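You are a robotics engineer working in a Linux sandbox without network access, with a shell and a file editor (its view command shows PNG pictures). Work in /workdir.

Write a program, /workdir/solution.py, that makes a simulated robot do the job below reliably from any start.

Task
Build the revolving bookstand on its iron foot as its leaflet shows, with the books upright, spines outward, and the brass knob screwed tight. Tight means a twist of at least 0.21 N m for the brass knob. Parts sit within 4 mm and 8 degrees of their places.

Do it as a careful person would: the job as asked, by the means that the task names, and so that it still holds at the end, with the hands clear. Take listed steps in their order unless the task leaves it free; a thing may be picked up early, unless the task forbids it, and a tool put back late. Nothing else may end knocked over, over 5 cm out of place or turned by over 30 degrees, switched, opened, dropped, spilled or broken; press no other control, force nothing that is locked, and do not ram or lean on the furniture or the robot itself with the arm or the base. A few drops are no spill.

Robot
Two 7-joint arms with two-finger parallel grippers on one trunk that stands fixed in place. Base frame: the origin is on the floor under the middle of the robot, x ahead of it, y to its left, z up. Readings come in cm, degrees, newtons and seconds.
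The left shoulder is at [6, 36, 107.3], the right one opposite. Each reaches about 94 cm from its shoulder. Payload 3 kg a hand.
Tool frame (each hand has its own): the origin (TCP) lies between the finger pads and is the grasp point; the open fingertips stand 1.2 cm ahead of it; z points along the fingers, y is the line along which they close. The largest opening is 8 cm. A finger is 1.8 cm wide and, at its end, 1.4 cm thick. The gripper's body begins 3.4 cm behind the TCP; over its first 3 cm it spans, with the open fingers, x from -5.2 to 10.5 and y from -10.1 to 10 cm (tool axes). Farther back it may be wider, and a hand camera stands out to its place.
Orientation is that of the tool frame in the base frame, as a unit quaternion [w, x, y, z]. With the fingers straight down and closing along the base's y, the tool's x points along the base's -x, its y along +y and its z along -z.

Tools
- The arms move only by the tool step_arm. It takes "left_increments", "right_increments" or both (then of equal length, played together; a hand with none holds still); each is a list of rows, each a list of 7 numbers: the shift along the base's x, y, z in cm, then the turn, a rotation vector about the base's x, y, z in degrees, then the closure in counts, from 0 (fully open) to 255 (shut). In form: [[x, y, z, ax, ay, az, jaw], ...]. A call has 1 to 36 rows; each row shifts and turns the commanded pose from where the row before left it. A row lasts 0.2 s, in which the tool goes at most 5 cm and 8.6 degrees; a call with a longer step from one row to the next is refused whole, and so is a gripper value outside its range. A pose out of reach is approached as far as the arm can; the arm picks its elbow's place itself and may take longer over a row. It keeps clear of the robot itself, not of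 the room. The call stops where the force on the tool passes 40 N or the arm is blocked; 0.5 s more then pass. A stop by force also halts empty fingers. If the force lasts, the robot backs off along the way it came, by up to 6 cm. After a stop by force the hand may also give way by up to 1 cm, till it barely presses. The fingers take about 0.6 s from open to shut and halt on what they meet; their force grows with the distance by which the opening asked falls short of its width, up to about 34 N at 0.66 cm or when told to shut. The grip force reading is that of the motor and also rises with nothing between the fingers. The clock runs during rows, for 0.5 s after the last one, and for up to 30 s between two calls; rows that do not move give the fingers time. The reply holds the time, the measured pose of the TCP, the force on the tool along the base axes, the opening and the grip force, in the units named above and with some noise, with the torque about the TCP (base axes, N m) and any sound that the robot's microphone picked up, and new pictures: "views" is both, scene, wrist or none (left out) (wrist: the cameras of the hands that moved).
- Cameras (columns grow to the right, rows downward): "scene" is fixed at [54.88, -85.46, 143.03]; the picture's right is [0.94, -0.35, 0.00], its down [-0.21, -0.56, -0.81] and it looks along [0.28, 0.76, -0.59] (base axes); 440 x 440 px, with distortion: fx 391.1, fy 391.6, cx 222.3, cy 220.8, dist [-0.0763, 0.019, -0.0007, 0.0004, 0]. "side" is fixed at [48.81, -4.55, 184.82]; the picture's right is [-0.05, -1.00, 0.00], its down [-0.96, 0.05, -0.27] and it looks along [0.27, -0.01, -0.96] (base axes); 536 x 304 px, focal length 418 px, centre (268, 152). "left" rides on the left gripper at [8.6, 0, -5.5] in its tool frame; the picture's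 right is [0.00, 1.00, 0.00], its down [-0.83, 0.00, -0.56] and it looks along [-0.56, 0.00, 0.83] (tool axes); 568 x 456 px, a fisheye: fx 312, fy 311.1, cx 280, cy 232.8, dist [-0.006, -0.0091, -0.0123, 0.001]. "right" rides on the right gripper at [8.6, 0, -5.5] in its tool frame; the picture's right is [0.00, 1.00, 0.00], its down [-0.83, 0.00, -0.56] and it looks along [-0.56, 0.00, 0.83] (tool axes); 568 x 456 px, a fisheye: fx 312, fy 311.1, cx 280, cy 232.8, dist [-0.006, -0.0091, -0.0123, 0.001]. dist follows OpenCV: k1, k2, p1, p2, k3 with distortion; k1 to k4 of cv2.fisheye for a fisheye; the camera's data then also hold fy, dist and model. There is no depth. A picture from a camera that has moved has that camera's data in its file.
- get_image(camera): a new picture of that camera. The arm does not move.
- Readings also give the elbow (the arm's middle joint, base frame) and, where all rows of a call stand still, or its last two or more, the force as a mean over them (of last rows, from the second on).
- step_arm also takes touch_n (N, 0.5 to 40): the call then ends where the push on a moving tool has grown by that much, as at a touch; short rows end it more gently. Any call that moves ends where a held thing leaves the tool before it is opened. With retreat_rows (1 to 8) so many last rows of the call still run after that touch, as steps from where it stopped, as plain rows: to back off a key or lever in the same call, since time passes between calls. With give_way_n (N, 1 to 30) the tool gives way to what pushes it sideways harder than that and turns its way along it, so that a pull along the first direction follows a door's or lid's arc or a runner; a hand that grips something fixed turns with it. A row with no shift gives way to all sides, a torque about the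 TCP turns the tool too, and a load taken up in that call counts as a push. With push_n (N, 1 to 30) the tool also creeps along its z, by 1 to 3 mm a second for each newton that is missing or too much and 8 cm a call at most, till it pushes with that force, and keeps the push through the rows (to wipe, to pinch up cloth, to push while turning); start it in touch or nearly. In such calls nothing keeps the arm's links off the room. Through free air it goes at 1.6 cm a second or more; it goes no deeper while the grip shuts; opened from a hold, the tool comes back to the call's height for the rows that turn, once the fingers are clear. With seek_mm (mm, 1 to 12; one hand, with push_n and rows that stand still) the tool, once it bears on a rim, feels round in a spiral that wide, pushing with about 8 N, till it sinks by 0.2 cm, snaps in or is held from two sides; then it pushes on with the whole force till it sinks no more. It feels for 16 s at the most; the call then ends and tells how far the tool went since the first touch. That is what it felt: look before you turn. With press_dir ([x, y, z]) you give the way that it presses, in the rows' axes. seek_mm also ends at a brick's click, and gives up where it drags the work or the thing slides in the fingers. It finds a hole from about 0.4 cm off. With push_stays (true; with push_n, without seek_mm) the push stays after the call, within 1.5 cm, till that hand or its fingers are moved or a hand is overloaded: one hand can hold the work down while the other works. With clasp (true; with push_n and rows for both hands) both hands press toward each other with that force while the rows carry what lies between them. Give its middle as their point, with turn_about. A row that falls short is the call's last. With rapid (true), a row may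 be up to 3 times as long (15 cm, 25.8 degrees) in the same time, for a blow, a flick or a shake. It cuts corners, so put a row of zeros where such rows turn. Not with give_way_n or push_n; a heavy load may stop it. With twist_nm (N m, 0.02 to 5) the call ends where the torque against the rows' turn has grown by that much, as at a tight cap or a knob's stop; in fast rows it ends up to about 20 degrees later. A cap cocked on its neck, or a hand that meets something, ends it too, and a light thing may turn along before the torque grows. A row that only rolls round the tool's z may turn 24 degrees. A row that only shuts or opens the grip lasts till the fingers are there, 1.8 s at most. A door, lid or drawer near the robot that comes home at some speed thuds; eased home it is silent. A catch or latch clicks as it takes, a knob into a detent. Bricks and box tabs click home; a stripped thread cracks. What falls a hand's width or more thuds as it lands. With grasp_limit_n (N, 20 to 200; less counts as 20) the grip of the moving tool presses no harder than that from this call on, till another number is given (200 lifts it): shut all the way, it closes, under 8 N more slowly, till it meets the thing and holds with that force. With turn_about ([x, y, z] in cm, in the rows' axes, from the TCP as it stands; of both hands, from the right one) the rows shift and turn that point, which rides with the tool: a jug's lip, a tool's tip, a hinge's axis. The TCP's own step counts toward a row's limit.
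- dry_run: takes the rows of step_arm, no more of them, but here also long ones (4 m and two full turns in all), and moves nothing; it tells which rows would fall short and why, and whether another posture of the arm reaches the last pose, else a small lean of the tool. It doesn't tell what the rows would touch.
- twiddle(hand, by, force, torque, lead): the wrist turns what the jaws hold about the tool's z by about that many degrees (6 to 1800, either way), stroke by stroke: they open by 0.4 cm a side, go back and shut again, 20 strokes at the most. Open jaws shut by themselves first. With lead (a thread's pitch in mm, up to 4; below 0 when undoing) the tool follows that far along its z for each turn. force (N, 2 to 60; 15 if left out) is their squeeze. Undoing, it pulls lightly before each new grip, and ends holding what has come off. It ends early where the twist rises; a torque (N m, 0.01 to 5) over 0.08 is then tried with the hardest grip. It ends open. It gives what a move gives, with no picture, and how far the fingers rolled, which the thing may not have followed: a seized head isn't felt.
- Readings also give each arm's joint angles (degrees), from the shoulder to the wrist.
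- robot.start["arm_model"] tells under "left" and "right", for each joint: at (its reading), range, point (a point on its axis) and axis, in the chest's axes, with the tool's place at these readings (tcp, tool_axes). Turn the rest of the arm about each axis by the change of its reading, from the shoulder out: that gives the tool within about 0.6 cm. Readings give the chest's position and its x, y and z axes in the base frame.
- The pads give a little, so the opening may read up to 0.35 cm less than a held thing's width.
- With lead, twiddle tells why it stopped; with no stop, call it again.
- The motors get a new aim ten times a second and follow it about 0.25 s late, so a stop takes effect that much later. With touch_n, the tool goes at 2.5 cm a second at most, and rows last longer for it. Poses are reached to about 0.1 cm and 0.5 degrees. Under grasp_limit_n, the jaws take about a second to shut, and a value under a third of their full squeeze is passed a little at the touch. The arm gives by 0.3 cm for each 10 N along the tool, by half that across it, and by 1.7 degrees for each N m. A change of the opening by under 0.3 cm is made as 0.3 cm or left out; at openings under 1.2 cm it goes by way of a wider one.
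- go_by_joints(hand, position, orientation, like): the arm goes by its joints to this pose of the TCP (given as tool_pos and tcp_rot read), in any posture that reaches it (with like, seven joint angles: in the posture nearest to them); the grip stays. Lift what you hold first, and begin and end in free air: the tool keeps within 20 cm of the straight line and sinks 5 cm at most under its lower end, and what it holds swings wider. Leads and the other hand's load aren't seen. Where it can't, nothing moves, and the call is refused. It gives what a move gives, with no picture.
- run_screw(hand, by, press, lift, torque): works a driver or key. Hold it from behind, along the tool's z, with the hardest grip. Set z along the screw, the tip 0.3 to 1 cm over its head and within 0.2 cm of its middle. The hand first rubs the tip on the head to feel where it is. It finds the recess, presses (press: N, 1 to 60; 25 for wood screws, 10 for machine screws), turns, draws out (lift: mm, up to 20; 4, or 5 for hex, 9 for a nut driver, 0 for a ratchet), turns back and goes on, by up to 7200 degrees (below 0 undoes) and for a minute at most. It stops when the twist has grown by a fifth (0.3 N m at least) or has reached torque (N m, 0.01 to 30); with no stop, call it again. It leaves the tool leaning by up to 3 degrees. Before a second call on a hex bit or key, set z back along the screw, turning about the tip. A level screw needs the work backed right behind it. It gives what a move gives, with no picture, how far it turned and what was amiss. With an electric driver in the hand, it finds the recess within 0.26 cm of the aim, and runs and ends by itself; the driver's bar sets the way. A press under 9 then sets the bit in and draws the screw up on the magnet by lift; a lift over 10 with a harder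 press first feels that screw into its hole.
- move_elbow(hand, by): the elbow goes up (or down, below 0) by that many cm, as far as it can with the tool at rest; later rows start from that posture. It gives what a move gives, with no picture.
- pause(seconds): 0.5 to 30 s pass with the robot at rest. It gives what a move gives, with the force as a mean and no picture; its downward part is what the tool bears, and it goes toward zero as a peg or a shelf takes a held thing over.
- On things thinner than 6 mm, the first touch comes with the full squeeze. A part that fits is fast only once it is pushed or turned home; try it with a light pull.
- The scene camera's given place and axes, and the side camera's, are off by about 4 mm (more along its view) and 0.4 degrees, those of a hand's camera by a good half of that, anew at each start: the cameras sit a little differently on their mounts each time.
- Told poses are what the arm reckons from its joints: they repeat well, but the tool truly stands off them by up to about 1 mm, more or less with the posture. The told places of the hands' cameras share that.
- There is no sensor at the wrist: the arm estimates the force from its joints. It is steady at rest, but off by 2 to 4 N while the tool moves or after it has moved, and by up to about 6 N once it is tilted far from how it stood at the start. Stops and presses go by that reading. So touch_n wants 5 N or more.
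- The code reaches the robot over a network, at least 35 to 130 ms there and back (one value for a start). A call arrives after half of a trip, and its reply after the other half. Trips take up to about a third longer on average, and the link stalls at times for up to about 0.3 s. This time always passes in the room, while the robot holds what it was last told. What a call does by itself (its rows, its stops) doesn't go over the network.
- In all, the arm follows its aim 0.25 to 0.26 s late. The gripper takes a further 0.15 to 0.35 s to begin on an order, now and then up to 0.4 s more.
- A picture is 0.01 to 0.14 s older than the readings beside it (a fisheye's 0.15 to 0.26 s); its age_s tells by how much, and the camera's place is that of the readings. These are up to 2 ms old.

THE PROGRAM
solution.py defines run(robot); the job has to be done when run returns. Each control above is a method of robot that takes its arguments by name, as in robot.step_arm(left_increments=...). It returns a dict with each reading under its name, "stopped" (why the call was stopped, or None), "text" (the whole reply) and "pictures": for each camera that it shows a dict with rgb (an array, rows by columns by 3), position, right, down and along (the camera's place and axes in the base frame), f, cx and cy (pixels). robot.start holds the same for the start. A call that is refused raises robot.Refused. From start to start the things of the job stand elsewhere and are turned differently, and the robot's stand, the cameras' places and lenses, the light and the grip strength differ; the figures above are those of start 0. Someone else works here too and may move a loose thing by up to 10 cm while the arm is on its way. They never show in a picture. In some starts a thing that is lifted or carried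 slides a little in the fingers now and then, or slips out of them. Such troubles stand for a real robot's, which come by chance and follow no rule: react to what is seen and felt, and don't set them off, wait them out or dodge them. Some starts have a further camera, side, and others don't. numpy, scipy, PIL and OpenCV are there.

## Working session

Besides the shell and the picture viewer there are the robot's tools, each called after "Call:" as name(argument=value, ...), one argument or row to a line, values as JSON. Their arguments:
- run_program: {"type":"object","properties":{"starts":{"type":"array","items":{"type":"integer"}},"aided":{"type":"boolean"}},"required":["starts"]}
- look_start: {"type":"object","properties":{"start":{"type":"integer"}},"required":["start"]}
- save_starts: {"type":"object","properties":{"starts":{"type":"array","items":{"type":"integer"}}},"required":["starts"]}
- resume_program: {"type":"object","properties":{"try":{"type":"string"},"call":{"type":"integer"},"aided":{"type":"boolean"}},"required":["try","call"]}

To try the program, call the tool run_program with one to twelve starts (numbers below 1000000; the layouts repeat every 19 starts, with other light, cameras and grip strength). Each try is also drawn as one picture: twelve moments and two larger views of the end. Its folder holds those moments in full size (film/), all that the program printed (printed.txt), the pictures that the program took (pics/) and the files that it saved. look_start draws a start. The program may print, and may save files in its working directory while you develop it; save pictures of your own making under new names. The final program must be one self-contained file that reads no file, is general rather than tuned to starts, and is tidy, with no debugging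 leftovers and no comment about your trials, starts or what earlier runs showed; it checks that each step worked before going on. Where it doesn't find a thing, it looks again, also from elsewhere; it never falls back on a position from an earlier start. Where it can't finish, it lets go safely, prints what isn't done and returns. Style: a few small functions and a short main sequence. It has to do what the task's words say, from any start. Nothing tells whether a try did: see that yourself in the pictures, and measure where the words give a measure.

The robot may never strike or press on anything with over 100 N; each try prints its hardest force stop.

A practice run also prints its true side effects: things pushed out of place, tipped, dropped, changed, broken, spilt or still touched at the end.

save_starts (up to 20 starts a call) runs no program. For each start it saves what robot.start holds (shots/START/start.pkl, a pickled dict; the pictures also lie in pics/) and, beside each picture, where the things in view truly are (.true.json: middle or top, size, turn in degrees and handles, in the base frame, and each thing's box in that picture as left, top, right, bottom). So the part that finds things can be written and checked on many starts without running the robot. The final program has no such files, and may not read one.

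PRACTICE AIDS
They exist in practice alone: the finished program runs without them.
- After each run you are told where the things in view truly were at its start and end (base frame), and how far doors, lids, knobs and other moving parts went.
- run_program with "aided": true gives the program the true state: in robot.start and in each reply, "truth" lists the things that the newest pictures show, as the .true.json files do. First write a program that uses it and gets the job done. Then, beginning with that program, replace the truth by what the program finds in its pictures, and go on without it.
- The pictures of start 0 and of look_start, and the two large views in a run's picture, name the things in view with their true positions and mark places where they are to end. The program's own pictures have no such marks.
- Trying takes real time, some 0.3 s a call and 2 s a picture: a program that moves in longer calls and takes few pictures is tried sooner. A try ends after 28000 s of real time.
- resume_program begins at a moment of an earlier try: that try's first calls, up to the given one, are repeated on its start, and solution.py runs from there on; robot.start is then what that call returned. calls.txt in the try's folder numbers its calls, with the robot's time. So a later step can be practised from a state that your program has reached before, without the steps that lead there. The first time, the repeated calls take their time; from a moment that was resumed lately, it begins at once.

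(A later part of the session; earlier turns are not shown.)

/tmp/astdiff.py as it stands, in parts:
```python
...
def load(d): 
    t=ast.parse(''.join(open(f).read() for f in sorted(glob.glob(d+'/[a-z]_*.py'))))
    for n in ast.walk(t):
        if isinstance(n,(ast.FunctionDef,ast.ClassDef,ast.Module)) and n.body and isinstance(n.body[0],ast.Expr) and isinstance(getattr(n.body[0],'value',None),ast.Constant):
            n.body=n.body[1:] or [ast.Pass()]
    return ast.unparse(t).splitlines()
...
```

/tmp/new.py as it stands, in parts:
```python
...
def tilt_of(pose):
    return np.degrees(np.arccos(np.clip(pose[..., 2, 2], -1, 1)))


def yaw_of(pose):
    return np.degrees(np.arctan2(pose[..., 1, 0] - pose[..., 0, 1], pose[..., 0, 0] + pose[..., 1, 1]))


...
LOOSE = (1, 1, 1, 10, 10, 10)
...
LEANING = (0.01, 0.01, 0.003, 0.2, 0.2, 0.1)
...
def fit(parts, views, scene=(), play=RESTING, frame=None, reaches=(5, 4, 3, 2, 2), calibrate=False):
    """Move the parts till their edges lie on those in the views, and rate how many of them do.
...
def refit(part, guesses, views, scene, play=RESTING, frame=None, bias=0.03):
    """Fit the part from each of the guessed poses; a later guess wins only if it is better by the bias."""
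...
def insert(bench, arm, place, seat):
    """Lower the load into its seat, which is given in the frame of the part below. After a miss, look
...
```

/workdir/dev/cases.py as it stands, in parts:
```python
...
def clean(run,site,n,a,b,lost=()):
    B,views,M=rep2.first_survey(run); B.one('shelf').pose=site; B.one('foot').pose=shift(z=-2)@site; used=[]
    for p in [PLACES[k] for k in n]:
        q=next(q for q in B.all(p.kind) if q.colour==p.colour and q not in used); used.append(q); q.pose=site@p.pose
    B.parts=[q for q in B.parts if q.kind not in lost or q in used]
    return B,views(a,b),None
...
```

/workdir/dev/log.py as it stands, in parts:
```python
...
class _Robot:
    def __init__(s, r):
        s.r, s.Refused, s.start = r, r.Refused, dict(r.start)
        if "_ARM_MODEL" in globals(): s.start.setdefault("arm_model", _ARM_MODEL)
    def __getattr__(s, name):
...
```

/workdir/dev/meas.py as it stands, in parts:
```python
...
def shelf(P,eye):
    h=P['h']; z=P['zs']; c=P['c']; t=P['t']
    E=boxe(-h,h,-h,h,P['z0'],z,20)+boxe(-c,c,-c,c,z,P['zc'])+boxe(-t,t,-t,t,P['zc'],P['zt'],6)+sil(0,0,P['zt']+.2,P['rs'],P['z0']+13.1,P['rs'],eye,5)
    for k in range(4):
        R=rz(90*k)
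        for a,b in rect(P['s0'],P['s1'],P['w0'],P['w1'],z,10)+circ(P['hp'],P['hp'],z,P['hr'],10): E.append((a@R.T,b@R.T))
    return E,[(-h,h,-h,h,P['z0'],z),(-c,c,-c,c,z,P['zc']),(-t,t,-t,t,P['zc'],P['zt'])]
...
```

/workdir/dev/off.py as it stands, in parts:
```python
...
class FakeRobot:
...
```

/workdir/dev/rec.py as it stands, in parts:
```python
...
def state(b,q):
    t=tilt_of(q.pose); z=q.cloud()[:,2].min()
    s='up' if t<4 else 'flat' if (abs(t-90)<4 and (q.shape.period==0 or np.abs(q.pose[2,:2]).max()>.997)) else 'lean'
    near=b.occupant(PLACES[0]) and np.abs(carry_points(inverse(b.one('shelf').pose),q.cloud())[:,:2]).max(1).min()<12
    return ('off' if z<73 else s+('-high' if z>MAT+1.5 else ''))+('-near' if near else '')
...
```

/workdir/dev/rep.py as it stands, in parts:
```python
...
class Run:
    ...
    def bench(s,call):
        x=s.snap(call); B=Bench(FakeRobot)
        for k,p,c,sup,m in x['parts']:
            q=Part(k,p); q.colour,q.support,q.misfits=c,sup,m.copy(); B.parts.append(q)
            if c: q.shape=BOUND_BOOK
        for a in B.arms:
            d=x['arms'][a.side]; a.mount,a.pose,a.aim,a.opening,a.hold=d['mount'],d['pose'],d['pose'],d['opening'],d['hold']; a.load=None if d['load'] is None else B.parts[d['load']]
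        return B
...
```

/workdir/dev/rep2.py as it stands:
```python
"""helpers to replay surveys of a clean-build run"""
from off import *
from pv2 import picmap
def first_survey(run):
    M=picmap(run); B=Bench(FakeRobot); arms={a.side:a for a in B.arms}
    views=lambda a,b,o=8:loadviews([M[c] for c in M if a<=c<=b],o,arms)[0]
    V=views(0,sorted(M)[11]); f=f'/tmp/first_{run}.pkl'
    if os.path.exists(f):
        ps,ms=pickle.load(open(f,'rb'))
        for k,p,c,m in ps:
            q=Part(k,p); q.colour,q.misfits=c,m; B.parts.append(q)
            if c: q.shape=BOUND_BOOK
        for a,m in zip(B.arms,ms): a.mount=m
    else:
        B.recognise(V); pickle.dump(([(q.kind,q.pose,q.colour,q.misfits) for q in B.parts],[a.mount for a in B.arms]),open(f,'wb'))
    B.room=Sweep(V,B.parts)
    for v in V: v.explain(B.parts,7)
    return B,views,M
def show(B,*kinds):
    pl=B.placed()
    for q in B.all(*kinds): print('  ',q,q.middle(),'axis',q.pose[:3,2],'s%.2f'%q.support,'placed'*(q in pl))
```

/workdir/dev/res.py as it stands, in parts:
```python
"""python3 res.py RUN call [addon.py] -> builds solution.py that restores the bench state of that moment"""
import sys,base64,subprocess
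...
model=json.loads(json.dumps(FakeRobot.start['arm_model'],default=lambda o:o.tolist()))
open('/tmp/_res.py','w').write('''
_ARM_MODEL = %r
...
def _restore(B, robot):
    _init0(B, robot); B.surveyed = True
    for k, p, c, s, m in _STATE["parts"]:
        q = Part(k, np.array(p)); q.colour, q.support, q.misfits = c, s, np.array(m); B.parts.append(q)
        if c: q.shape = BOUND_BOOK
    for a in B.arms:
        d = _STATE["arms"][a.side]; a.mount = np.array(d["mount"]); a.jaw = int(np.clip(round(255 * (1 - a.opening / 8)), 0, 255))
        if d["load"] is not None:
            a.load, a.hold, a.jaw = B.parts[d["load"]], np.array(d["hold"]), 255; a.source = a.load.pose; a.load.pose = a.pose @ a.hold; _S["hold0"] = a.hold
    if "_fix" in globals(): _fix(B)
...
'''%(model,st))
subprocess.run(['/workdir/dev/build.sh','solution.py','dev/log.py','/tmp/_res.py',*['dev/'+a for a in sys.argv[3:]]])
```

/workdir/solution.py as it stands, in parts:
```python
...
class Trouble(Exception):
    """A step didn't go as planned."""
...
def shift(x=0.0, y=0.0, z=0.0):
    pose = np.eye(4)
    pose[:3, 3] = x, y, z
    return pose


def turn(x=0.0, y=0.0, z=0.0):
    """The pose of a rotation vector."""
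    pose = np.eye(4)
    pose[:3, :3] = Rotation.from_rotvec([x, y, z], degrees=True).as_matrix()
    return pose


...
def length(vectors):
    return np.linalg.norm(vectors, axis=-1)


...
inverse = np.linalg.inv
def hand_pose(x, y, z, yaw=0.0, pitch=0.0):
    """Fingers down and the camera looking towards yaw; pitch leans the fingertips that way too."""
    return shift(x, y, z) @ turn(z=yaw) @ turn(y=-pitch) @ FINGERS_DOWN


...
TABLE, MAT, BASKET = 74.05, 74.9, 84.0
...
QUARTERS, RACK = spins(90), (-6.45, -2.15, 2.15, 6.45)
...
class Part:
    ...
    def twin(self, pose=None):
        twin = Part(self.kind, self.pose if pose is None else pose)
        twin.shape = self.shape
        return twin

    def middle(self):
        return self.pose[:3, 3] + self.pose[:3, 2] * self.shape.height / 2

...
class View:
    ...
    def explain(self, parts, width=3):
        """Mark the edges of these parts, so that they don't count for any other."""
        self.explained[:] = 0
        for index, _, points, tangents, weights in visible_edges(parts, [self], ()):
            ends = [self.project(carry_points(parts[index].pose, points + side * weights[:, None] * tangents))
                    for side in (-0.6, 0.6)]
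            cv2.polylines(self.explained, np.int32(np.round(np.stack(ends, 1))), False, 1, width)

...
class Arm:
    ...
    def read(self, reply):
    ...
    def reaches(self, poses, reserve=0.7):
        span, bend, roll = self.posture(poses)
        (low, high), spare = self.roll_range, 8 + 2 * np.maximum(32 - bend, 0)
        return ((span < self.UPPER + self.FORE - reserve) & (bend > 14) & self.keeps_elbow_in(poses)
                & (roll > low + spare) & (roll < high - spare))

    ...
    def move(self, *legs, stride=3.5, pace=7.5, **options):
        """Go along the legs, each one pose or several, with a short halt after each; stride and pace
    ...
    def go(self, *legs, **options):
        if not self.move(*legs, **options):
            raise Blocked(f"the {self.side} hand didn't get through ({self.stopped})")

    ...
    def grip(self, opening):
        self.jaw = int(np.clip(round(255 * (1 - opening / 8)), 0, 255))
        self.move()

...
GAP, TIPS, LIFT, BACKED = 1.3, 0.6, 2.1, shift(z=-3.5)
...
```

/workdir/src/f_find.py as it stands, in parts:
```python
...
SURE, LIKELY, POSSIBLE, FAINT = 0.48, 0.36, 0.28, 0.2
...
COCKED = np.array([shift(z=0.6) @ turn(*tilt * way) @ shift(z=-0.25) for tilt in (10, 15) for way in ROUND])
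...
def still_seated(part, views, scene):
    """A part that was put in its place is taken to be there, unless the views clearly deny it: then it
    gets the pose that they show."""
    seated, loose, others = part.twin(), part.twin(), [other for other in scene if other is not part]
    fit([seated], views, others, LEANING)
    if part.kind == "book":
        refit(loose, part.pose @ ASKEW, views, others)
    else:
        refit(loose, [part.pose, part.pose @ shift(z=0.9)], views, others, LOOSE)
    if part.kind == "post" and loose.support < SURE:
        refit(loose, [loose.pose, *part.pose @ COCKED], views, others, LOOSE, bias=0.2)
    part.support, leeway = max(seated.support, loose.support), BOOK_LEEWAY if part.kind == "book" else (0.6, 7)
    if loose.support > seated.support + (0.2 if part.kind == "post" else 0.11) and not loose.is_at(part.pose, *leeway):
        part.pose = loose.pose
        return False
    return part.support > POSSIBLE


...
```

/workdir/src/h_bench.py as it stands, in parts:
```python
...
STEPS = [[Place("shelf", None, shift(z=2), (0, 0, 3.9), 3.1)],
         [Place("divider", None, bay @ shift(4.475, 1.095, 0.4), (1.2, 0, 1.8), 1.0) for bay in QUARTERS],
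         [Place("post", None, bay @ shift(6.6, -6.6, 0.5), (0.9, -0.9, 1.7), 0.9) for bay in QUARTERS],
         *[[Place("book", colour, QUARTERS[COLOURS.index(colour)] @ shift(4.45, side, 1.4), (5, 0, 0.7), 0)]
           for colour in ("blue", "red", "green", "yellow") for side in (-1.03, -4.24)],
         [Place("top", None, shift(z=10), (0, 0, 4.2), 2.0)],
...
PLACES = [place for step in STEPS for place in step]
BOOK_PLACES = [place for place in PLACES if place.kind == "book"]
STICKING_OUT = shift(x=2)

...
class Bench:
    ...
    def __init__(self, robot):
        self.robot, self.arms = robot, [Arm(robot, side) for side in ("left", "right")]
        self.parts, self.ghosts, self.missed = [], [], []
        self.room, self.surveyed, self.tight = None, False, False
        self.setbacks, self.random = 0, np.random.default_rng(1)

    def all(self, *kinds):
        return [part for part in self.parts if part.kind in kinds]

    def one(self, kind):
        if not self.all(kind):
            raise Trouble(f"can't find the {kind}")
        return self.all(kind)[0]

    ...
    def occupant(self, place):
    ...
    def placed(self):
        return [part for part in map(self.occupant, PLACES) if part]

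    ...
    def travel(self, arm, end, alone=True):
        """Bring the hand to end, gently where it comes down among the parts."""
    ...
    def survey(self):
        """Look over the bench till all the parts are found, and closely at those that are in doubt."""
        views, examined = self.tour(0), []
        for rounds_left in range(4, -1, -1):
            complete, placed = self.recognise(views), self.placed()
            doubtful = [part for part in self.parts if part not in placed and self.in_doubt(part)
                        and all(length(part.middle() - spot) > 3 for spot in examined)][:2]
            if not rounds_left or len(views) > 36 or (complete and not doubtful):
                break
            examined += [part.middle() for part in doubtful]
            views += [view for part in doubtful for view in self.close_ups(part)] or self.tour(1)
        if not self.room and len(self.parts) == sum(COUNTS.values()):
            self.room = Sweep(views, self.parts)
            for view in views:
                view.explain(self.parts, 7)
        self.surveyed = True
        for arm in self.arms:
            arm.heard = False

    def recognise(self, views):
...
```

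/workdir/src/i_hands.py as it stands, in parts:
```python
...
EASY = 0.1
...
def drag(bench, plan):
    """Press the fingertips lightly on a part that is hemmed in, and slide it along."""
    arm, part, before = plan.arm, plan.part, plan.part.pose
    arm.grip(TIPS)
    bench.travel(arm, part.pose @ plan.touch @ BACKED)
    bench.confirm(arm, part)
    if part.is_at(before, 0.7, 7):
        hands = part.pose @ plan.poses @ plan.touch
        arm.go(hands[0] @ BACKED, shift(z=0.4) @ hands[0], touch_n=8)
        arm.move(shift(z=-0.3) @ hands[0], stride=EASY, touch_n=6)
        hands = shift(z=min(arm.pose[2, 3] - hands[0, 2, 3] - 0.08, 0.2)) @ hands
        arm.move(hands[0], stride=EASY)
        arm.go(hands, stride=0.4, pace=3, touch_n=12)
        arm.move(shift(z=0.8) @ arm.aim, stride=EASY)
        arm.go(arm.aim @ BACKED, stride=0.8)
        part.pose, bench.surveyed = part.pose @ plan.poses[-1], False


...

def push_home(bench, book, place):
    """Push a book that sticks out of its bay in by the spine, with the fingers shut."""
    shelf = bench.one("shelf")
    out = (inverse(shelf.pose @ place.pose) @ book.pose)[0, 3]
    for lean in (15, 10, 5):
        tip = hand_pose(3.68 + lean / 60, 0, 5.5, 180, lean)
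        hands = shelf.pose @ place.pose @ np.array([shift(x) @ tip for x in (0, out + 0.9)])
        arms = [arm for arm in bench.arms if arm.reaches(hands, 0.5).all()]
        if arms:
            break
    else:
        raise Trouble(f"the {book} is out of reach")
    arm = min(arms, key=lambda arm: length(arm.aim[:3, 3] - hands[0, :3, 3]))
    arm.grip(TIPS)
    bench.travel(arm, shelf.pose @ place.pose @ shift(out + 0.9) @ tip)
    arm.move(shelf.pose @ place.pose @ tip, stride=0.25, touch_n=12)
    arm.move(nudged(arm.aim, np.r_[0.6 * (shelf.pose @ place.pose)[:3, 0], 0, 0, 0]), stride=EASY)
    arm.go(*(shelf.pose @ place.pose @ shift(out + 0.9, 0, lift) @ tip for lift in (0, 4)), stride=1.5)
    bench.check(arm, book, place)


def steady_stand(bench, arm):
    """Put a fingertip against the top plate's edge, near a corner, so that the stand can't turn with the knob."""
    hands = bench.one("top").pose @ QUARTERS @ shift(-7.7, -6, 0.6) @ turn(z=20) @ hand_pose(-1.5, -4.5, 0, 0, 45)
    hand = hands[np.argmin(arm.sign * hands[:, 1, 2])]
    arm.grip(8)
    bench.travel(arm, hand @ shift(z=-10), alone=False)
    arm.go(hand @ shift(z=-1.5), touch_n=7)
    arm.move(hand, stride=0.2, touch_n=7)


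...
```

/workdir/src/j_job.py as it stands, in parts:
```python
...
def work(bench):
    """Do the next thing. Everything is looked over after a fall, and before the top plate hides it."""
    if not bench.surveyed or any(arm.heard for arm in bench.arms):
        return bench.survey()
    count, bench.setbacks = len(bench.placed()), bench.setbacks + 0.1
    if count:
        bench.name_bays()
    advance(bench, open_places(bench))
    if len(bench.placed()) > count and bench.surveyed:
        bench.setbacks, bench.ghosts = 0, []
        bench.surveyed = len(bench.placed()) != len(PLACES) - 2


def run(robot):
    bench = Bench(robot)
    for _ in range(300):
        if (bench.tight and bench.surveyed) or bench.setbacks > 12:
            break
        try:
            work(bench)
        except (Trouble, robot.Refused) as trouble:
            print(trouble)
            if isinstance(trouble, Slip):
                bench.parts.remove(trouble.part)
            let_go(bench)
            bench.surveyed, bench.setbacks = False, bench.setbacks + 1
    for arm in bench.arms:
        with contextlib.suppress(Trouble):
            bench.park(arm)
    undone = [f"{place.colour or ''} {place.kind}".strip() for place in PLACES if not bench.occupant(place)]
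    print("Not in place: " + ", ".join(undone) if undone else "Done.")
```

```bash
cd /workdir; python3 - <<'E'
def sub(f,a,b):
    s=open(f).read(); assert s.count(a)==1,(f,a); open(f,'w').write(s.replace(a,b))
sub('src/h_bench.py','self.parts, self.ghosts, self.missed = [], [], []','self.parts, self.ghosts, self.missed, self.leaning_out = [], [], [], []')
sub('src/h_bench.py','''        self.surveyed = True
        for arm in self.arms:
            arm.heard = False
''','''        self.surveyed, self.leaning_out = True, self.posts_leaning_out(views)
        for arm in self.arms:
            arm.heard = False

    def posts_leaning_out(self, views):
        """The posts whose heads stick out from under the top plate, as the views show them."""
        top, leaning_out = self.occupant(PLACES[-2]), []
        for post in filter(None, map(self.occupant, STEPS[2] if top else [])):
            for view in views:
                view.explain([])
            seen = post.twin()
            still_seated(seen, views, [part for part in self.parts if part is not post])
            if np.abs(inverse(top.pose) @ seen.pose @ POST_HEAD)[:2, 3].max() > 7.25:
                leaning_out.append(seen)
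        return leaning_out
''')
sub('src/f_find.py','STICKING_OUT = shift(x=2)','STICKING_OUT, POST_HEAD = shift(x=2), shift(z=9)')
sub('src/i_hands.py','''def push_home(bench, book, place):
''','''def nearest_arm(bench, hands):
    """Of the arms that reach all these poses, the one nearest to the first."""
    arms = [arm for arm in bench.arms if arm.reaches(hands, 0.5).all()]
    return min(arms, key=lambda arm: length(arm.aim[:3, 3] - hands[0, :3, 3]), default=None)


def push_home(bench, book, place):
''')
sub('src/i_hands.py','''        hands = shelf.pose @ place.pose @ np.array([shift(x) @ tip for x in (0, out + 0.9)])
        arms = [arm for arm in bench.arms if arm.reaches(hands, 0.5).all()]
        if arms:
''','''        arm = nearest_arm(bench, shelf.pose @ place.pose @ np.array([shift(x) @ tip for x in (0, out + 0.9)]))
        if arm:
''')
sub('src/i_hands.py','''    arm = min(arms, key=lambda arm: length(arm.aim[:3, 3] - hands[0, :3, 3]))
    arm.grip(TIPS)
''','''    arm.grip(TIPS)
''')
sub('src/i_hands.py','''def steady_stand(bench, arm):
''','''def push_upright(bench, post):
    """Push a post that leans out from under the top plate back in, with the side of the shut fingers."""
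    side = max(bench.one("top").pose @ QUARTERS, key=lambda side: (inverse(side) @ post.pose @ POST_HEAD)[0, 3])
    out, along = (inverse(side) @ post.pose @ POST_HEAD)[:2, 3]
    hands = side @ np.array([hand_pose(out + 2.2, along, 0, 180), hand_pose(8.43, 6.6 * np.sign(along), 0, 180)])
    arm, bench.surveyed, bench.setbacks = nearest_arm(bench, hands), False, bench.setbacks + 3
    if not arm:
        raise Trouble("the leaning post is out of reach")
    arm.grip(TIPS)
    bench.travel(arm, hands[0])
    arm.move(hands[1], stride=EASY, touch_n=6)
    arm.move(hands[0], stride=EASY)
    arm.go(hands[0] @ BACKED, stride=1.5)


def steady_stand(bench, arm):
''')
sub('src/j_job.py','''        return bench.survey()
''','''        return bench.survey()
    if bench.leaning_out:
        return push_upright(bench, bench.leaning_out[0])
''')
sub('src/j_job.py','if (bench.tight and bench.surveyed) or','if (bench.tight and bench.surveyed and not bench.leaning_out) or')
sub('src/j_job.py','''    print("Not in place: "''','''    undone += ["post"] * len(bench.leaning_out)
    print("Not in place: "''')
E
cd dev; cat > res3.py <<'E'
"""resume build for 075_start128@829; offline check of the final survey"""
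import subprocess
from cases import *
B,V,_=clean('075_start128',shift(69.1,-2.1,MAT+2)@turn(z=55.5),range(1,19),803,827); B.tight=True
print(B.recognise(V),len(B.placed()),[q.middle() for q in B.posts_leaning_out(V)])
for side in B.one('top').pose@QUARTERS:
    print([(a:=nearest_arm(B,side@np.array([hand_pose(10.4,y,0,180),hand_pose(8.43,y,0,180)]))) and a.side for y in(-6.6,6.6)])
st=dict(parts=[(q.kind,q.pose.tolist(),q.colour,float(q.support),q.misfits.tolist()) for q in B.parts],arms={a.side:dict(mount=a.mount.tolist(),hold=None,load=None) for a in B.arms})
model=json.loads(json.dumps(FakeRobot.start['arm_model'],default=lambda o:o.tolist()))
t=open('res.py').read().split("'''")[1].replace('B.surveyed = True','B.surveyed = False; B.tight = True')
open('/tmp/_res.py','w').write(t%(model,st)+'\n_MAX_CALLS = 130\n')
subprocess.run(['/workdir/dev/build.sh','solution.py','dev/log.py','/tmp/_res.py'])
E
python3 res3.py | cut -c1-200; cd ..; python3 -m py_compile solution.py
```

```text
Traceback (most recent call last):
  File "<stdin>", line 23, in <module>
  File "<stdin>", line 2, in sub
AssertionError: ('src/f_find.py', 'STICKING_OUT = shift(x=2)')
Traceback (most recent call last):
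  File "/workdir/dev/res3.py", line 5, in <module>
    print(B.recognise(V),len(B.placed()),[q.middle() for q in B.posts_leaning_out(V)])
                                                              ~~~~~~~~~~~~~~~~~~~^^^
  File "/tmp/lib_7242.py", line 1449, in posts_leaning_out
    if np.abs(inverse(top.pose) @ seen.pose @ POST_HEAD)[:2, 3].max() > 7.25:
                                              ^^^^^^^^^
NameError: name 'POST_HEAD' is not defined
```

```bash
cd /workdir; python3 - <<'E'
def sub(f,a,b):
    s=open(f).read(); assert s.count(a)==1,(f,a); open(f,'w').write(s.replace(a,b))
sub('src/h_bench.py','STICKING_OUT = shift(x=2)','STICKING_OUT, POST_HEAD = shift(x=2), shift(z=9)')
sub('src/i_hands.py','''def push_home(bench, book, place):
''','''def nearest_arm(bench, hands):
    """Of the arms that reach all these poses, the one nearest to the first."""
    arms = [arm for arm in bench.arms if arm.reaches(hands, 0.5).all()]
    return min(arms, key=lambda arm: length(arm.aim[:3, 3] - hands[0, :3, 3]), default=None)


def push_home(bench, book, place):
''')
sub('src/i_hands.py','''        hands = shelf.pose @ place.pose @ np.array([shift(x) @ tip for x in (0, out + 0.9)])
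        arms = [arm for arm in bench.arms if arm.reaches(hands, 0.5).all()]
        if arms:
''','''        arm = nearest_arm(bench, shelf.pose @ place.pose @ np.array([shift(x) @ tip for x in (0, out + 0.9)]))
        if arm:
''')
sub('src/i_hands.py','''    arm = min(arms, key=lambda arm: length(arm.aim[:3, 3] - hands[0, :3, 3]))
    arm.grip(TIPS)
''','''    arm.grip(TIPS)
''')
sub('src/i_hands.py','''def steady_stand(bench, arm):
''','''def push_upright(bench, post):
    """Push a post that leans out from under the top plate back in, with the side of the shut fingers."""
    side = max(bench.one("top").pose @ QUARTERS, key=lambda side: (inverse(side) @ post.pose @ POST_HEAD)[0, 3])
    out, along = (inverse(side) @ post.pose @ POST_HEAD)[:2, 3]
    hands = side @ np.array([hand_pose(out + 2.2, along, 0, 180), hand_pose(8.43, 6.6 * np.sign(along), 0, 180)])
    arm, bench.surveyed, bench.setbacks = nearest_arm(bench, hands), False, bench.setbacks + 3
    if not arm:
        raise Trouble("the leaning post is out of reach")
    arm.grip(TIPS)
    bench.travel(arm, hands[0])
    arm.move(hands[1], stride=EASY, touch_n=6)
    arm.move(hands[0], stride=EASY)
    arm.go(hands[0] @ BACKED, stride=1.5)


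def steady_stand(bench, arm):
''')
sub('src/j_job.py','''        return bench.survey()
''','''        return bench.survey()
    if bench.leaning_out:
        return push_upright(bench, bench.leaning_out[0])
''')
sub('src/j_job.py','if (bench.tight and bench.surveyed) or','if (bench.tight and bench.surveyed and not bench.leaning_out) or')
sub('src/j_job.py','''    print("Not in place: "''','''    undone += ["post"] * len(bench.leaning_out)
    print("Not in place: "''')
E
cd dev; python3 res3.py | cut -c1-200; cd ..; python3 -m py_compile solution.py
```

```text
True 19 []
[None, 'left']
['left', 'left']
['left', 'right']
['right', None]
```

```bash
cd /workdir/dev; cat > /tmp/m3.py <<'E'
import sys; sys.path.insert(0,'/workdir/dev')
from cases import *
B,V,_=clean('075_start128',shift(69.1,-2.1,MAT+2)@turn(z=55.5),range(1,19),803,827); B.tight=True; B.recognise(V); print(B.one('top').pose[:3,3],yaw_of(B.one('top').pose))
for v in V: v.explain([])
for q in B.all('post'):
    O=[o for o in B.parts if o is not q]; s=q.twin(); fit([s],V,O,LEANING); l=q.twin(); refit(l,[q.pose,q.pose@shift(z=.9)],V,O,LOOSE); R=[]
    for k,g in enumerate(q.pose@COCKED):
        c=q.twin(g); fit([c],V,O,LOOSE); R.append((round(c.support,2),k,round(tilt_of(c.pose)),c.middle().round(1)))
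    R.sort(key=lambda r:-r[0]); print(q.middle(),'s%.2f l%.2f t%.0f %s'%(s.support,l.support,tilt_of(l.pose),l.middle()),*['%s %s t%s %s'%r for r in R[:3]])
E
python3 /tmp/m3.py | cut -c1-250
```

```text
[69.08 -2.07 86.9 ] 56.17160230454786
[78.24 -0.26 82.1 ] s0.49 l0.68 t1 [78.27 -0.42 81.98] 0.37 10 t11 [78.1  0.2 82.1] 0.35 9 t11 [78.1  0.2 82.3] 0.35 11 t11 [77.8  0.2 82.4]
[67.28  7.09 82.1 ] s0.64 l0.69 t1 [67.4   7.1  82.18] 0.69 16 t1 [67.4  7.1 82.2] 0.63 15 t5 [67.3  6.8 82.1] 0.58 14 t15 [67.2  6.2 82. ]
[59.93 -3.88 82.1 ] s0.33 l0.44 t2 [59.81 -3.88 82.3 ] 0.66 5 t11 [59.4 -4.4 82.3] 0.66 6 t11 [59.4 -4.4 82.3] 0.66 7 t11 [59.4 -4.4 82.3]
[ 70.89 -11.23  82.1 ] s0.66 l0.68 t0 [ 70.73 -11.23  82.08] 0.55 15 t3 [ 70.8 -11.1  82.1] 0.53 16 t5 [ 70.7 -11.   82.2] 0.51 13 t11 [ 71.1 -10.7  82. ]
```

```bash
cd /workdir; python3 - <<'E'
def sub(f,a,b):
    s=open(f).read(); assert s.count(a)==1,(f,a); open(f,'w').write(s.replace(a,b))
sub('src/f_find.py','''loose.support < SURE:
        refit(loose, [loose.pose, *part.pose @ COCKED], views, others, LOOSE, bias=0.2)''','''loose.support < 0.55:
        refit(loose, [loose.pose, *part.pose @ COCKED], views, others, LOOSE, bias=0.12)''')
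E
(OMP_NUM_THREADS=1 python3 /tmp/m2.py 075_start{128,127,129,130,131} 069_start{122,123} 065_start{107,108,109,110,111} > /tmp/o1 2>&1 &  OMP_NUM_THREADS=1 python3 /tmp/m2.py 068_start{117,118,119,120,121} 069_start{124,125} 066_start{112,114,115,116} > /tmp/o2 2>&1; wait); cat /tmp/o1 /tmp/o2 | wc -l; grep -h "COCKED\|Error" /tmp/o1 /tmp/o2 | cut -c1-200
(OMP_NUM_THREADS=1 python3 /tmp/l3.py a > /tmp/o1 2>&1 & cd dev; OMP_NUM_THREADS=1 python3 res3.py > /tmp/o2 2>&1; wait); cat /tmp/o1 /tmp/o2 | cut -c1-200; python3 -m py_compile solution.py
```

```text
23
128 0.52/123 c0.39/106 t11 | 0.67/77 c0.75/73 t1 | 0.30/69 c0.67/101 t11 COCKED [59.5 -4.4 82.3] | 0.66/124 c0.58/108 t2
126a False [59.   2.2 82.3] t17 s0.61; True [68.7 -8.2 82.1] t0 s0.61; False [77.8  1.3 82.1] t0 s0.11; False [68.4 10.4 82.1] t0 s0.19; 11s
126b False [59.2  1.5 82.1] t0 s0.12; True [68.  -8.3 82.1] t0 s0.62; True [77.8  0.5 82.1] t0 s0.68; False [69.1 10.3 82.1] t0 s0.16; 7s
121a False [ 71.2 -12.8  82.1] t0 s0.15; True [76.8 -0.8 82.1] t0 s0.65; True [64.9  4.7 82.1] t0 s0.61; True [59.3 -7.2 82.1] t0 s0.66; 5s
86 True [67.1  7.2 82.1] t0 s0.60; True [59.9 -3.8 82.1] t0 s0.54; True [78.1 -0.  82.1] t0 s0.65; 4s
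84 True [66.7  9.  82.1] t0 s0.65; True [59.3 -1.9 82.1] t0 s0.74; 0s
83 True [66.   7.3 82.1] t0 s0.62; True [58.8 -3.8 82.1] t0 s0.65; 0s
074 False [59.   2.2 82.3] t16 s0.54; True [68.6 -8.2 82.1] t0 s0.61; False [77.8  1.3 82.1] t0 s0.12; False [68.4 10.5 82.1] t0 s0.22;
True 19 [array([59.42, -4.35, 82.28])]
[None, 'left']
['left', 'left']
['left', 'right']
['right', None]
```

Call:
resume_program(
  try="075_start128",
  call=829,
)

```text
start 128: the program ran to its end; ended at 1853 s after 44 calls; force stops 0; side effects: case book green on the floor; case knob is still touched; case post does not stay where it was left; picture: runs/078_start128/film.png
truly, at the start (base frame, cm): iron foot middle [74.0, -4.6, 77.4], turned 165.0 degrees; turning shelf middle [81.0, 15.0, 81.6], turned -88.0 degrees; divider panel middle [73.5, 29.5, 79.8], turned -90.0 degrees; divider panel middle [77.8, 29.5, 79.8], turned -90.0 degrees; divider panel middle [82.1, 29.5, 79.8], turned -90.0 degrees; divider panel middle [86.4, 29.5, 79.8], turned -90.0 degrees; corner post middle [73.5, -42.0, 80.1], turned -90.0 degrees; corner post middle [77.8, -42.0, 80.1], turned -90.0 degrees; corner post middle [82.1, -42.0, 80.1], turned -90.0 degrees; corner post middle [86.4, -42.0, 80.1], turned -90.0 degrees; red miniature book middle [65.0, 18.9, 78.7], turned 122.0 degrees; red miniature book middle [61.3, -32.4, 78.7], turned -177.0 degrees; blue miniature book middle [63.5, -20.5, 78.7], turned -90.0 degrees; blue miniature book middle [61.9, 30.3, 78.7], turned -22.0 degrees; yellow miniature book middle [60.7, 0.5, 78.7], turned 36.0 degrees; yellow miniature book middle [68.1, -37.5, 78.7], turned 173.0 degrees
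truly, at the end (base frame, cm): iron foot middle [69.1, -2.0, 77.4], turned -62.0 degrees; turning shelf middle [58.3, -6.0, 82.7], turned 170.0 degrees; divider panel middle [63.0, -5.6, 81.7], turned -10.0 degrees; divider panel middle [58.7, -10.3, 80.6], turned -99.0 degrees; corner post middle [52.4, 1.9, 81.6], turned 157.0 degrees; corner post middle [66.1, 0.3, 83.1], turned 2.0 degrees; corner post middle [63.6, -13.8, 80.8], turned -88.0 degrees; corner post middle [50.3, -11.3, 79.6], turned 46.0 degrees; red miniature book middle [56.2, -10.2, 80.4], turned -8.0 degrees; red miniature book middle [53.3, -9.6, 80.1], turned -8.0 degrees; blue miniature book middle [62.0, -10.9, 80.9], turned 81.0 degrees; blue miniature book middle [62.5, -7.6, 81.5], turned 80.0 degrees; green miniature book middle [35.2, -19.4, 1.5], turned 122.0 degrees; green miniature book middle [16.7, 8.0, 7.3], turned -166.0 degrees; top board middle [57.8, -6.6, 87.0], turned 82.0 degrees; brass knob middle [57.5, -7.0, 89.9], turned -55.0 degrees
the right hand didn't get through (None)
```

```bash
cd /workdir; cp solution.py /tmp/sol_res3.py; cp dev/solution_75.py solution.py; cp -rl runs/078_* keep/; tail -22 keep/078_start128/log.txt | cut -c1-260; tail -18 keep/078_start128/calls.txt | tr '\n' ';'; python3 - <<'E'
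import pickle
S=pickle.load(open('/workdir/keep/078_start128/state.pkl','rb'))
print()
for j in S['joints'][-18:]: print(j)
E
```

```text
1788 c28 recognise 12 views
1788 c28  -> recognise True placed 19; weak/tilted: foot [69.07 -2.07 74.90 y56.1 t0.0] s0.00/0 ; shelf [69.07 -2.07 76.90 y56.1 t0.0] s0.00/0 ; divider [70.65 2.26 77.30 y56.1 t0.0] s0.00/0 ; divider [64.74 -0.48 77.30 y146.1 t0.0] s0.00/0 ; divider [67.48 -6
1828 c42 recognise 16 views
1828 c42  -> recognise True placed 19; weak/tilted: foot [69.06 -2.07 74.90 y56.1 t0.0] s0.00/0 ; shelf [69.06 -2.07 76.90 y56.1 t0.0] s0.00/0 ; divider [70.65 2.25 77.30 y56.1 t0.0] s0.00/0 ; divider [64.74 -0.49 77.30 y146.1 t0.0] s0.00/0 ; divider [67.48 -6
1853 c44   * r 27  heard: thud, thud [57.6, -6.82, 90.65] F [-4.3, -2.2, 2.9] o 2.69
1853 c44 TROUBLE the right hand didn't get through (None)
1853 c44 STOPPED at trouble
1853 c44 END cpu 22 pics 16
856 1786.2 s step_arm;857 1788.1 s go_by_joints;858 1796.7 s step_arm;859 1798.6 s step_arm;860 1798.7 s get_image;861 1802.8 s step_arm;862 1803.8 s step_arm;863 1803.9 s get_image;864 1808.2 s step_arm;865 1809.2 s step_arm;866 1809.3 s get_image;867 1815.3 s step_arm;868 1817.9 s go_by_joints;869 1826.3 s step_arm;870 1827.7 s step_arm;871 1827.8 s get_image;872 1846.9 s step_arm;873 1853.0 s step_arm;
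(19, 'right', [4.3, 39.3, 21.3, 73.2, -27.7, 77.4, -60.4], [74.98, -17.06, 100.07])
(21, 'right', [-15.5, 33.8, 40.1, 93.5, -34.5, 49.6, -142.6], [75.06, -15.12, 100.08])
(23, 'right', [-26.3, 40.4, 37.9, 83.2, -31.2, 51.1, -161.2], [81.98, -33.05, 100.01])
(25, 'right', [-20.8, 18.4, 23.3, 107.2, -26.5, 56.3, -83.5], [68.96, -39.09, 100.06])
(27, 'right', [-17.8, 14.4, 13.2, 105.3, -4.5, 75.8, -2.9], [62.0, -41.99, 102.01])
(28, 'right', [-18.4, -17.7, 2.3, 141.0, 0.9, 56.8, -16.7], [47.95, -48.05, 104.99])
(29, 'right', [15.7, 38.7, 16.4, 83.4, -11.8, 59.7, 94.7], [69.07, -1.94, 93.84])
(30, 'right', [16.0, 40.7, 15.7, 84.4, -12.2, 56.6, 94.9], [69.13, -2.07, 90.89])
(32, 'right', [4.5, 43.9, 31.3, 83.6, -24.7, 59.5, 11.5], [69.12, -2.05, 91.37])
(33, 'right', [4.6, 44.3, 31.1, 83.6, -24.8, 59.1, 11.6], [69.14, -2.04, 90.91])
(35, 'right', [-4.8, 49.6, 45.4, 82.5, -37.2, 63.7, -72.9], [69.13, -2.06, 91.39])
(36, 'right', [-4.7, 50.0, 45.1, 82.6, -37.4, 63.3, -72.8], [69.15, -2.07, 90.93])
(38, 'right', [-33.7, 16.2, 30.8, 105.1, -9.2, 76.0, 0.5], [62.14, -41.94, 102.02])
(39, 'right', [-17.3, -17.7, 1.4, 141.2, 0.6, 56.4, -16.5], [48.04, -47.91, 104.97])
(40, 'right', [8.8, 41.3, 25.2, 83.9, -19.2, 59.1, -171.2], [69.2, -2.21, 92.44])
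(41, 'right', [9.0, 42.2, 25.0, 84.6, -19.9, 57.4, -171.2], [69.01, -2.05, 90.91])
(43, 'right', [8.9, 42.2, 25.0, 84.6, -19.9, 57.4, -171.3], [69.02, -2.1, 90.91])
(44, 'right', [25.2, 20.0, 4.5, 117.8, -3.4, 42.1, -24.7], [57.6, -6.82, 90.65])
```

View /workdir/runs/078_start128/film.png

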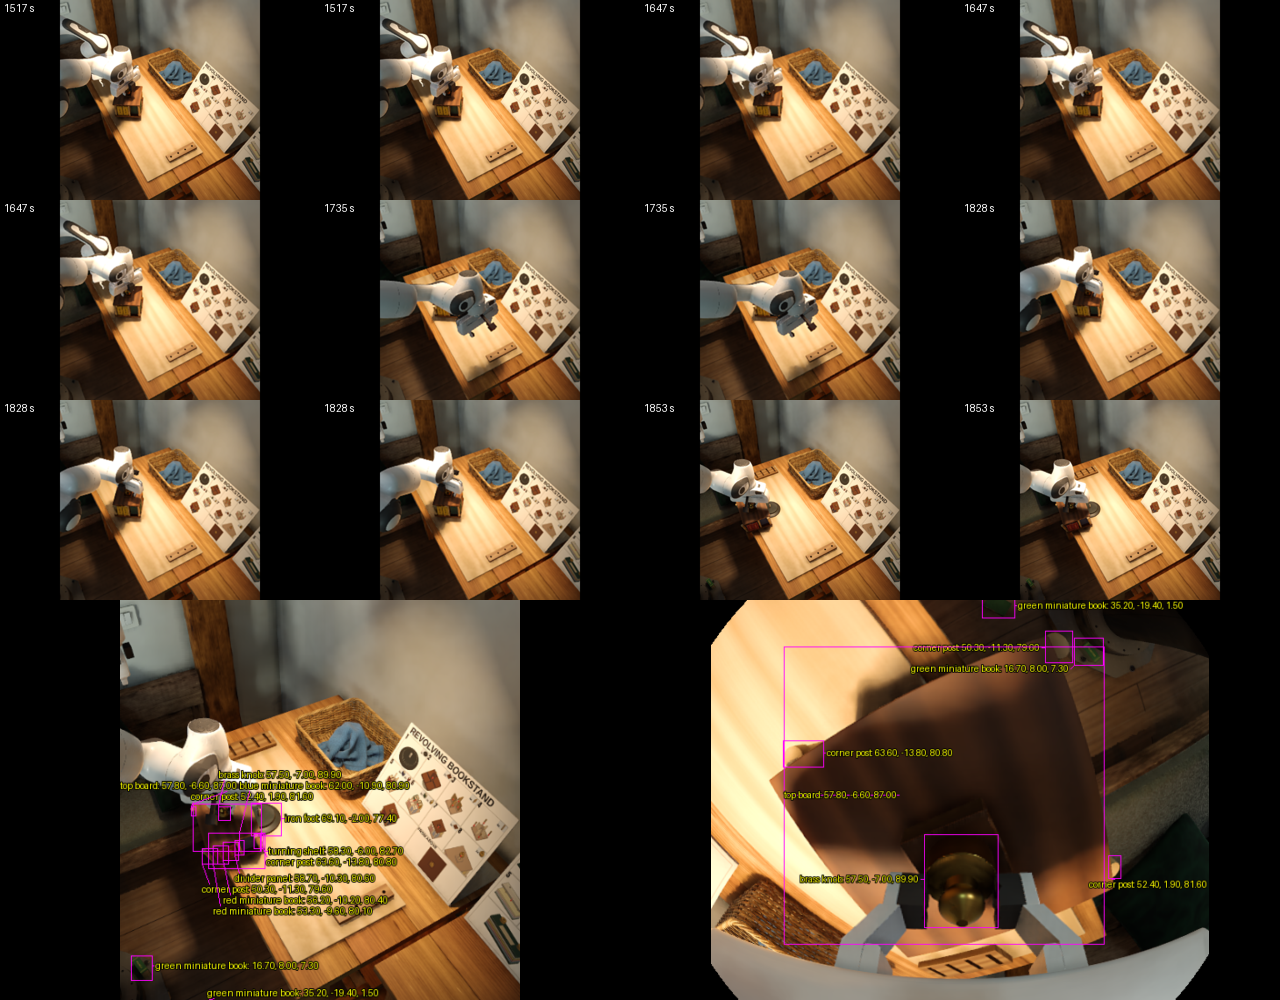

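```bash
cd /workdir; ls; ls src dev | head -120; cmp solution.py dev/solution_75.py && echo same75; wc -l src/*.py; cat dev/build.sh; cat dev/res3.py
```

```text
__pycache__
dev
keep
log.txt
pics
runs
shots
solution.py
src
start0
v
dev:
P_left.pkl
P_right.pkl
_a.py
_b.py
_e.py
ba.py
ba0.py
build.sh
cam.py
cases.py
ck.py
dr.py
drop.py
drops
dv.py
e1.py
e2.py
e3.py
e4.py
e5.py
e6.py
e7.py
e8.py
e9.py
endck.py
fallen.pkl
fin.py
fk.py
fk2.py
fk3.py
fl.py
jt.py
k1.py
k2.py
k3.py
kall.sh
kin.py
kl.sh
kn.py
kv.py
kview.py
lay
lc.sh
lg.sh
lift.sh
lint.py
log.py
m1.py
m2.py
m3.py
m4.py
m5.py
m6.py
m7.py
meas.py
mkset.py
mont.py
mv.py
off.py
old_turn
p1.py
phys.py
pics.py
pr.py
pt.py
pt2.py
pv.py
pv2.py
rall.sh
rec.py
recs.py
rep.py
rep2.py
res.py
res2.py
res3.py
resurvey.py
rs.py
rs1.py
s1.py
s2.py
sl.py
sl2.py
sl3.py
sl4.py
slides.py
solution_68.py
solution_75.py
st.py
sub.py
t1.py
t10.py
t11.py
t12.py
t2.py
t20.py
t21.py
t22.py
t23.py
t2b.py
t3.py
t4.py
t5.py
t6.py
t7.py
t8.py
t9.py
tp.py
tq.py
tr.py
watch.py
why.py
why2.py
why3.py
wt.py
x1.py
x1a.py
x1b.py
x2.py
same75
   101 src/a_base.py
   172 src/b_shapes.py
   285 src/c_vision.py
   159 src/d_arm.py
    80 src/e_books.py
   184 src/f_find.py
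   251 src/g_plan.py
   287 src/h_bench.py
   279 src/i_hands.py
   336 src/j_job.py
  2134 total
#!/bin/sh
# usage: dev/build.sh out [extra files]
out=$1; shift; cd /workdir; cat src/[a-z]_*.py "$@" > $out
"""resume build for 075_start128@829; offline check of the final survey"""
import subprocess
from cases import *
B,V,_=clean('075_start128',shift(69.1,-2.1,MAT+2)@turn(z=55.5),range(1,19),803,827); B.tight=True
print(B.recognise(V),len(B.placed()),[q.middle() for q in B.posts_leaning_out(V)])
for side in B.one('top').pose@QUARTERS:
    print([(a:=nearest_arm(B,side@np.array([hand_pose(10.4,y,0,180),hand_pose(8.43,y,0,180)]))) and a.side for y in(-6.6,6.6)])
st=dict(parts=[(q.kind,q.pose.tolist(),q.colour,float(q.support),q.misfits.tolist()) for q in B.parts],arms={a.side:dict(mount=a.mount.tolist(),hold=None,load=None) for a in B.arms})
model=json.loads(json.dumps(FakeRobot.start['arm_model'],default=lambda o:o.tolist()))
t=open('res.py').read().split("'''")[1].replace('B.surveyed = True','B.surveyed = False; B.tight = True')
open('/tmp/_res.py','w').write(t%(model,st)+'\n_MAX_CALLS = 130\n')
subprocess.run(['/workdir/dev/build.sh','solution.py','dev/log.py','/tmp/_res.py'])
```

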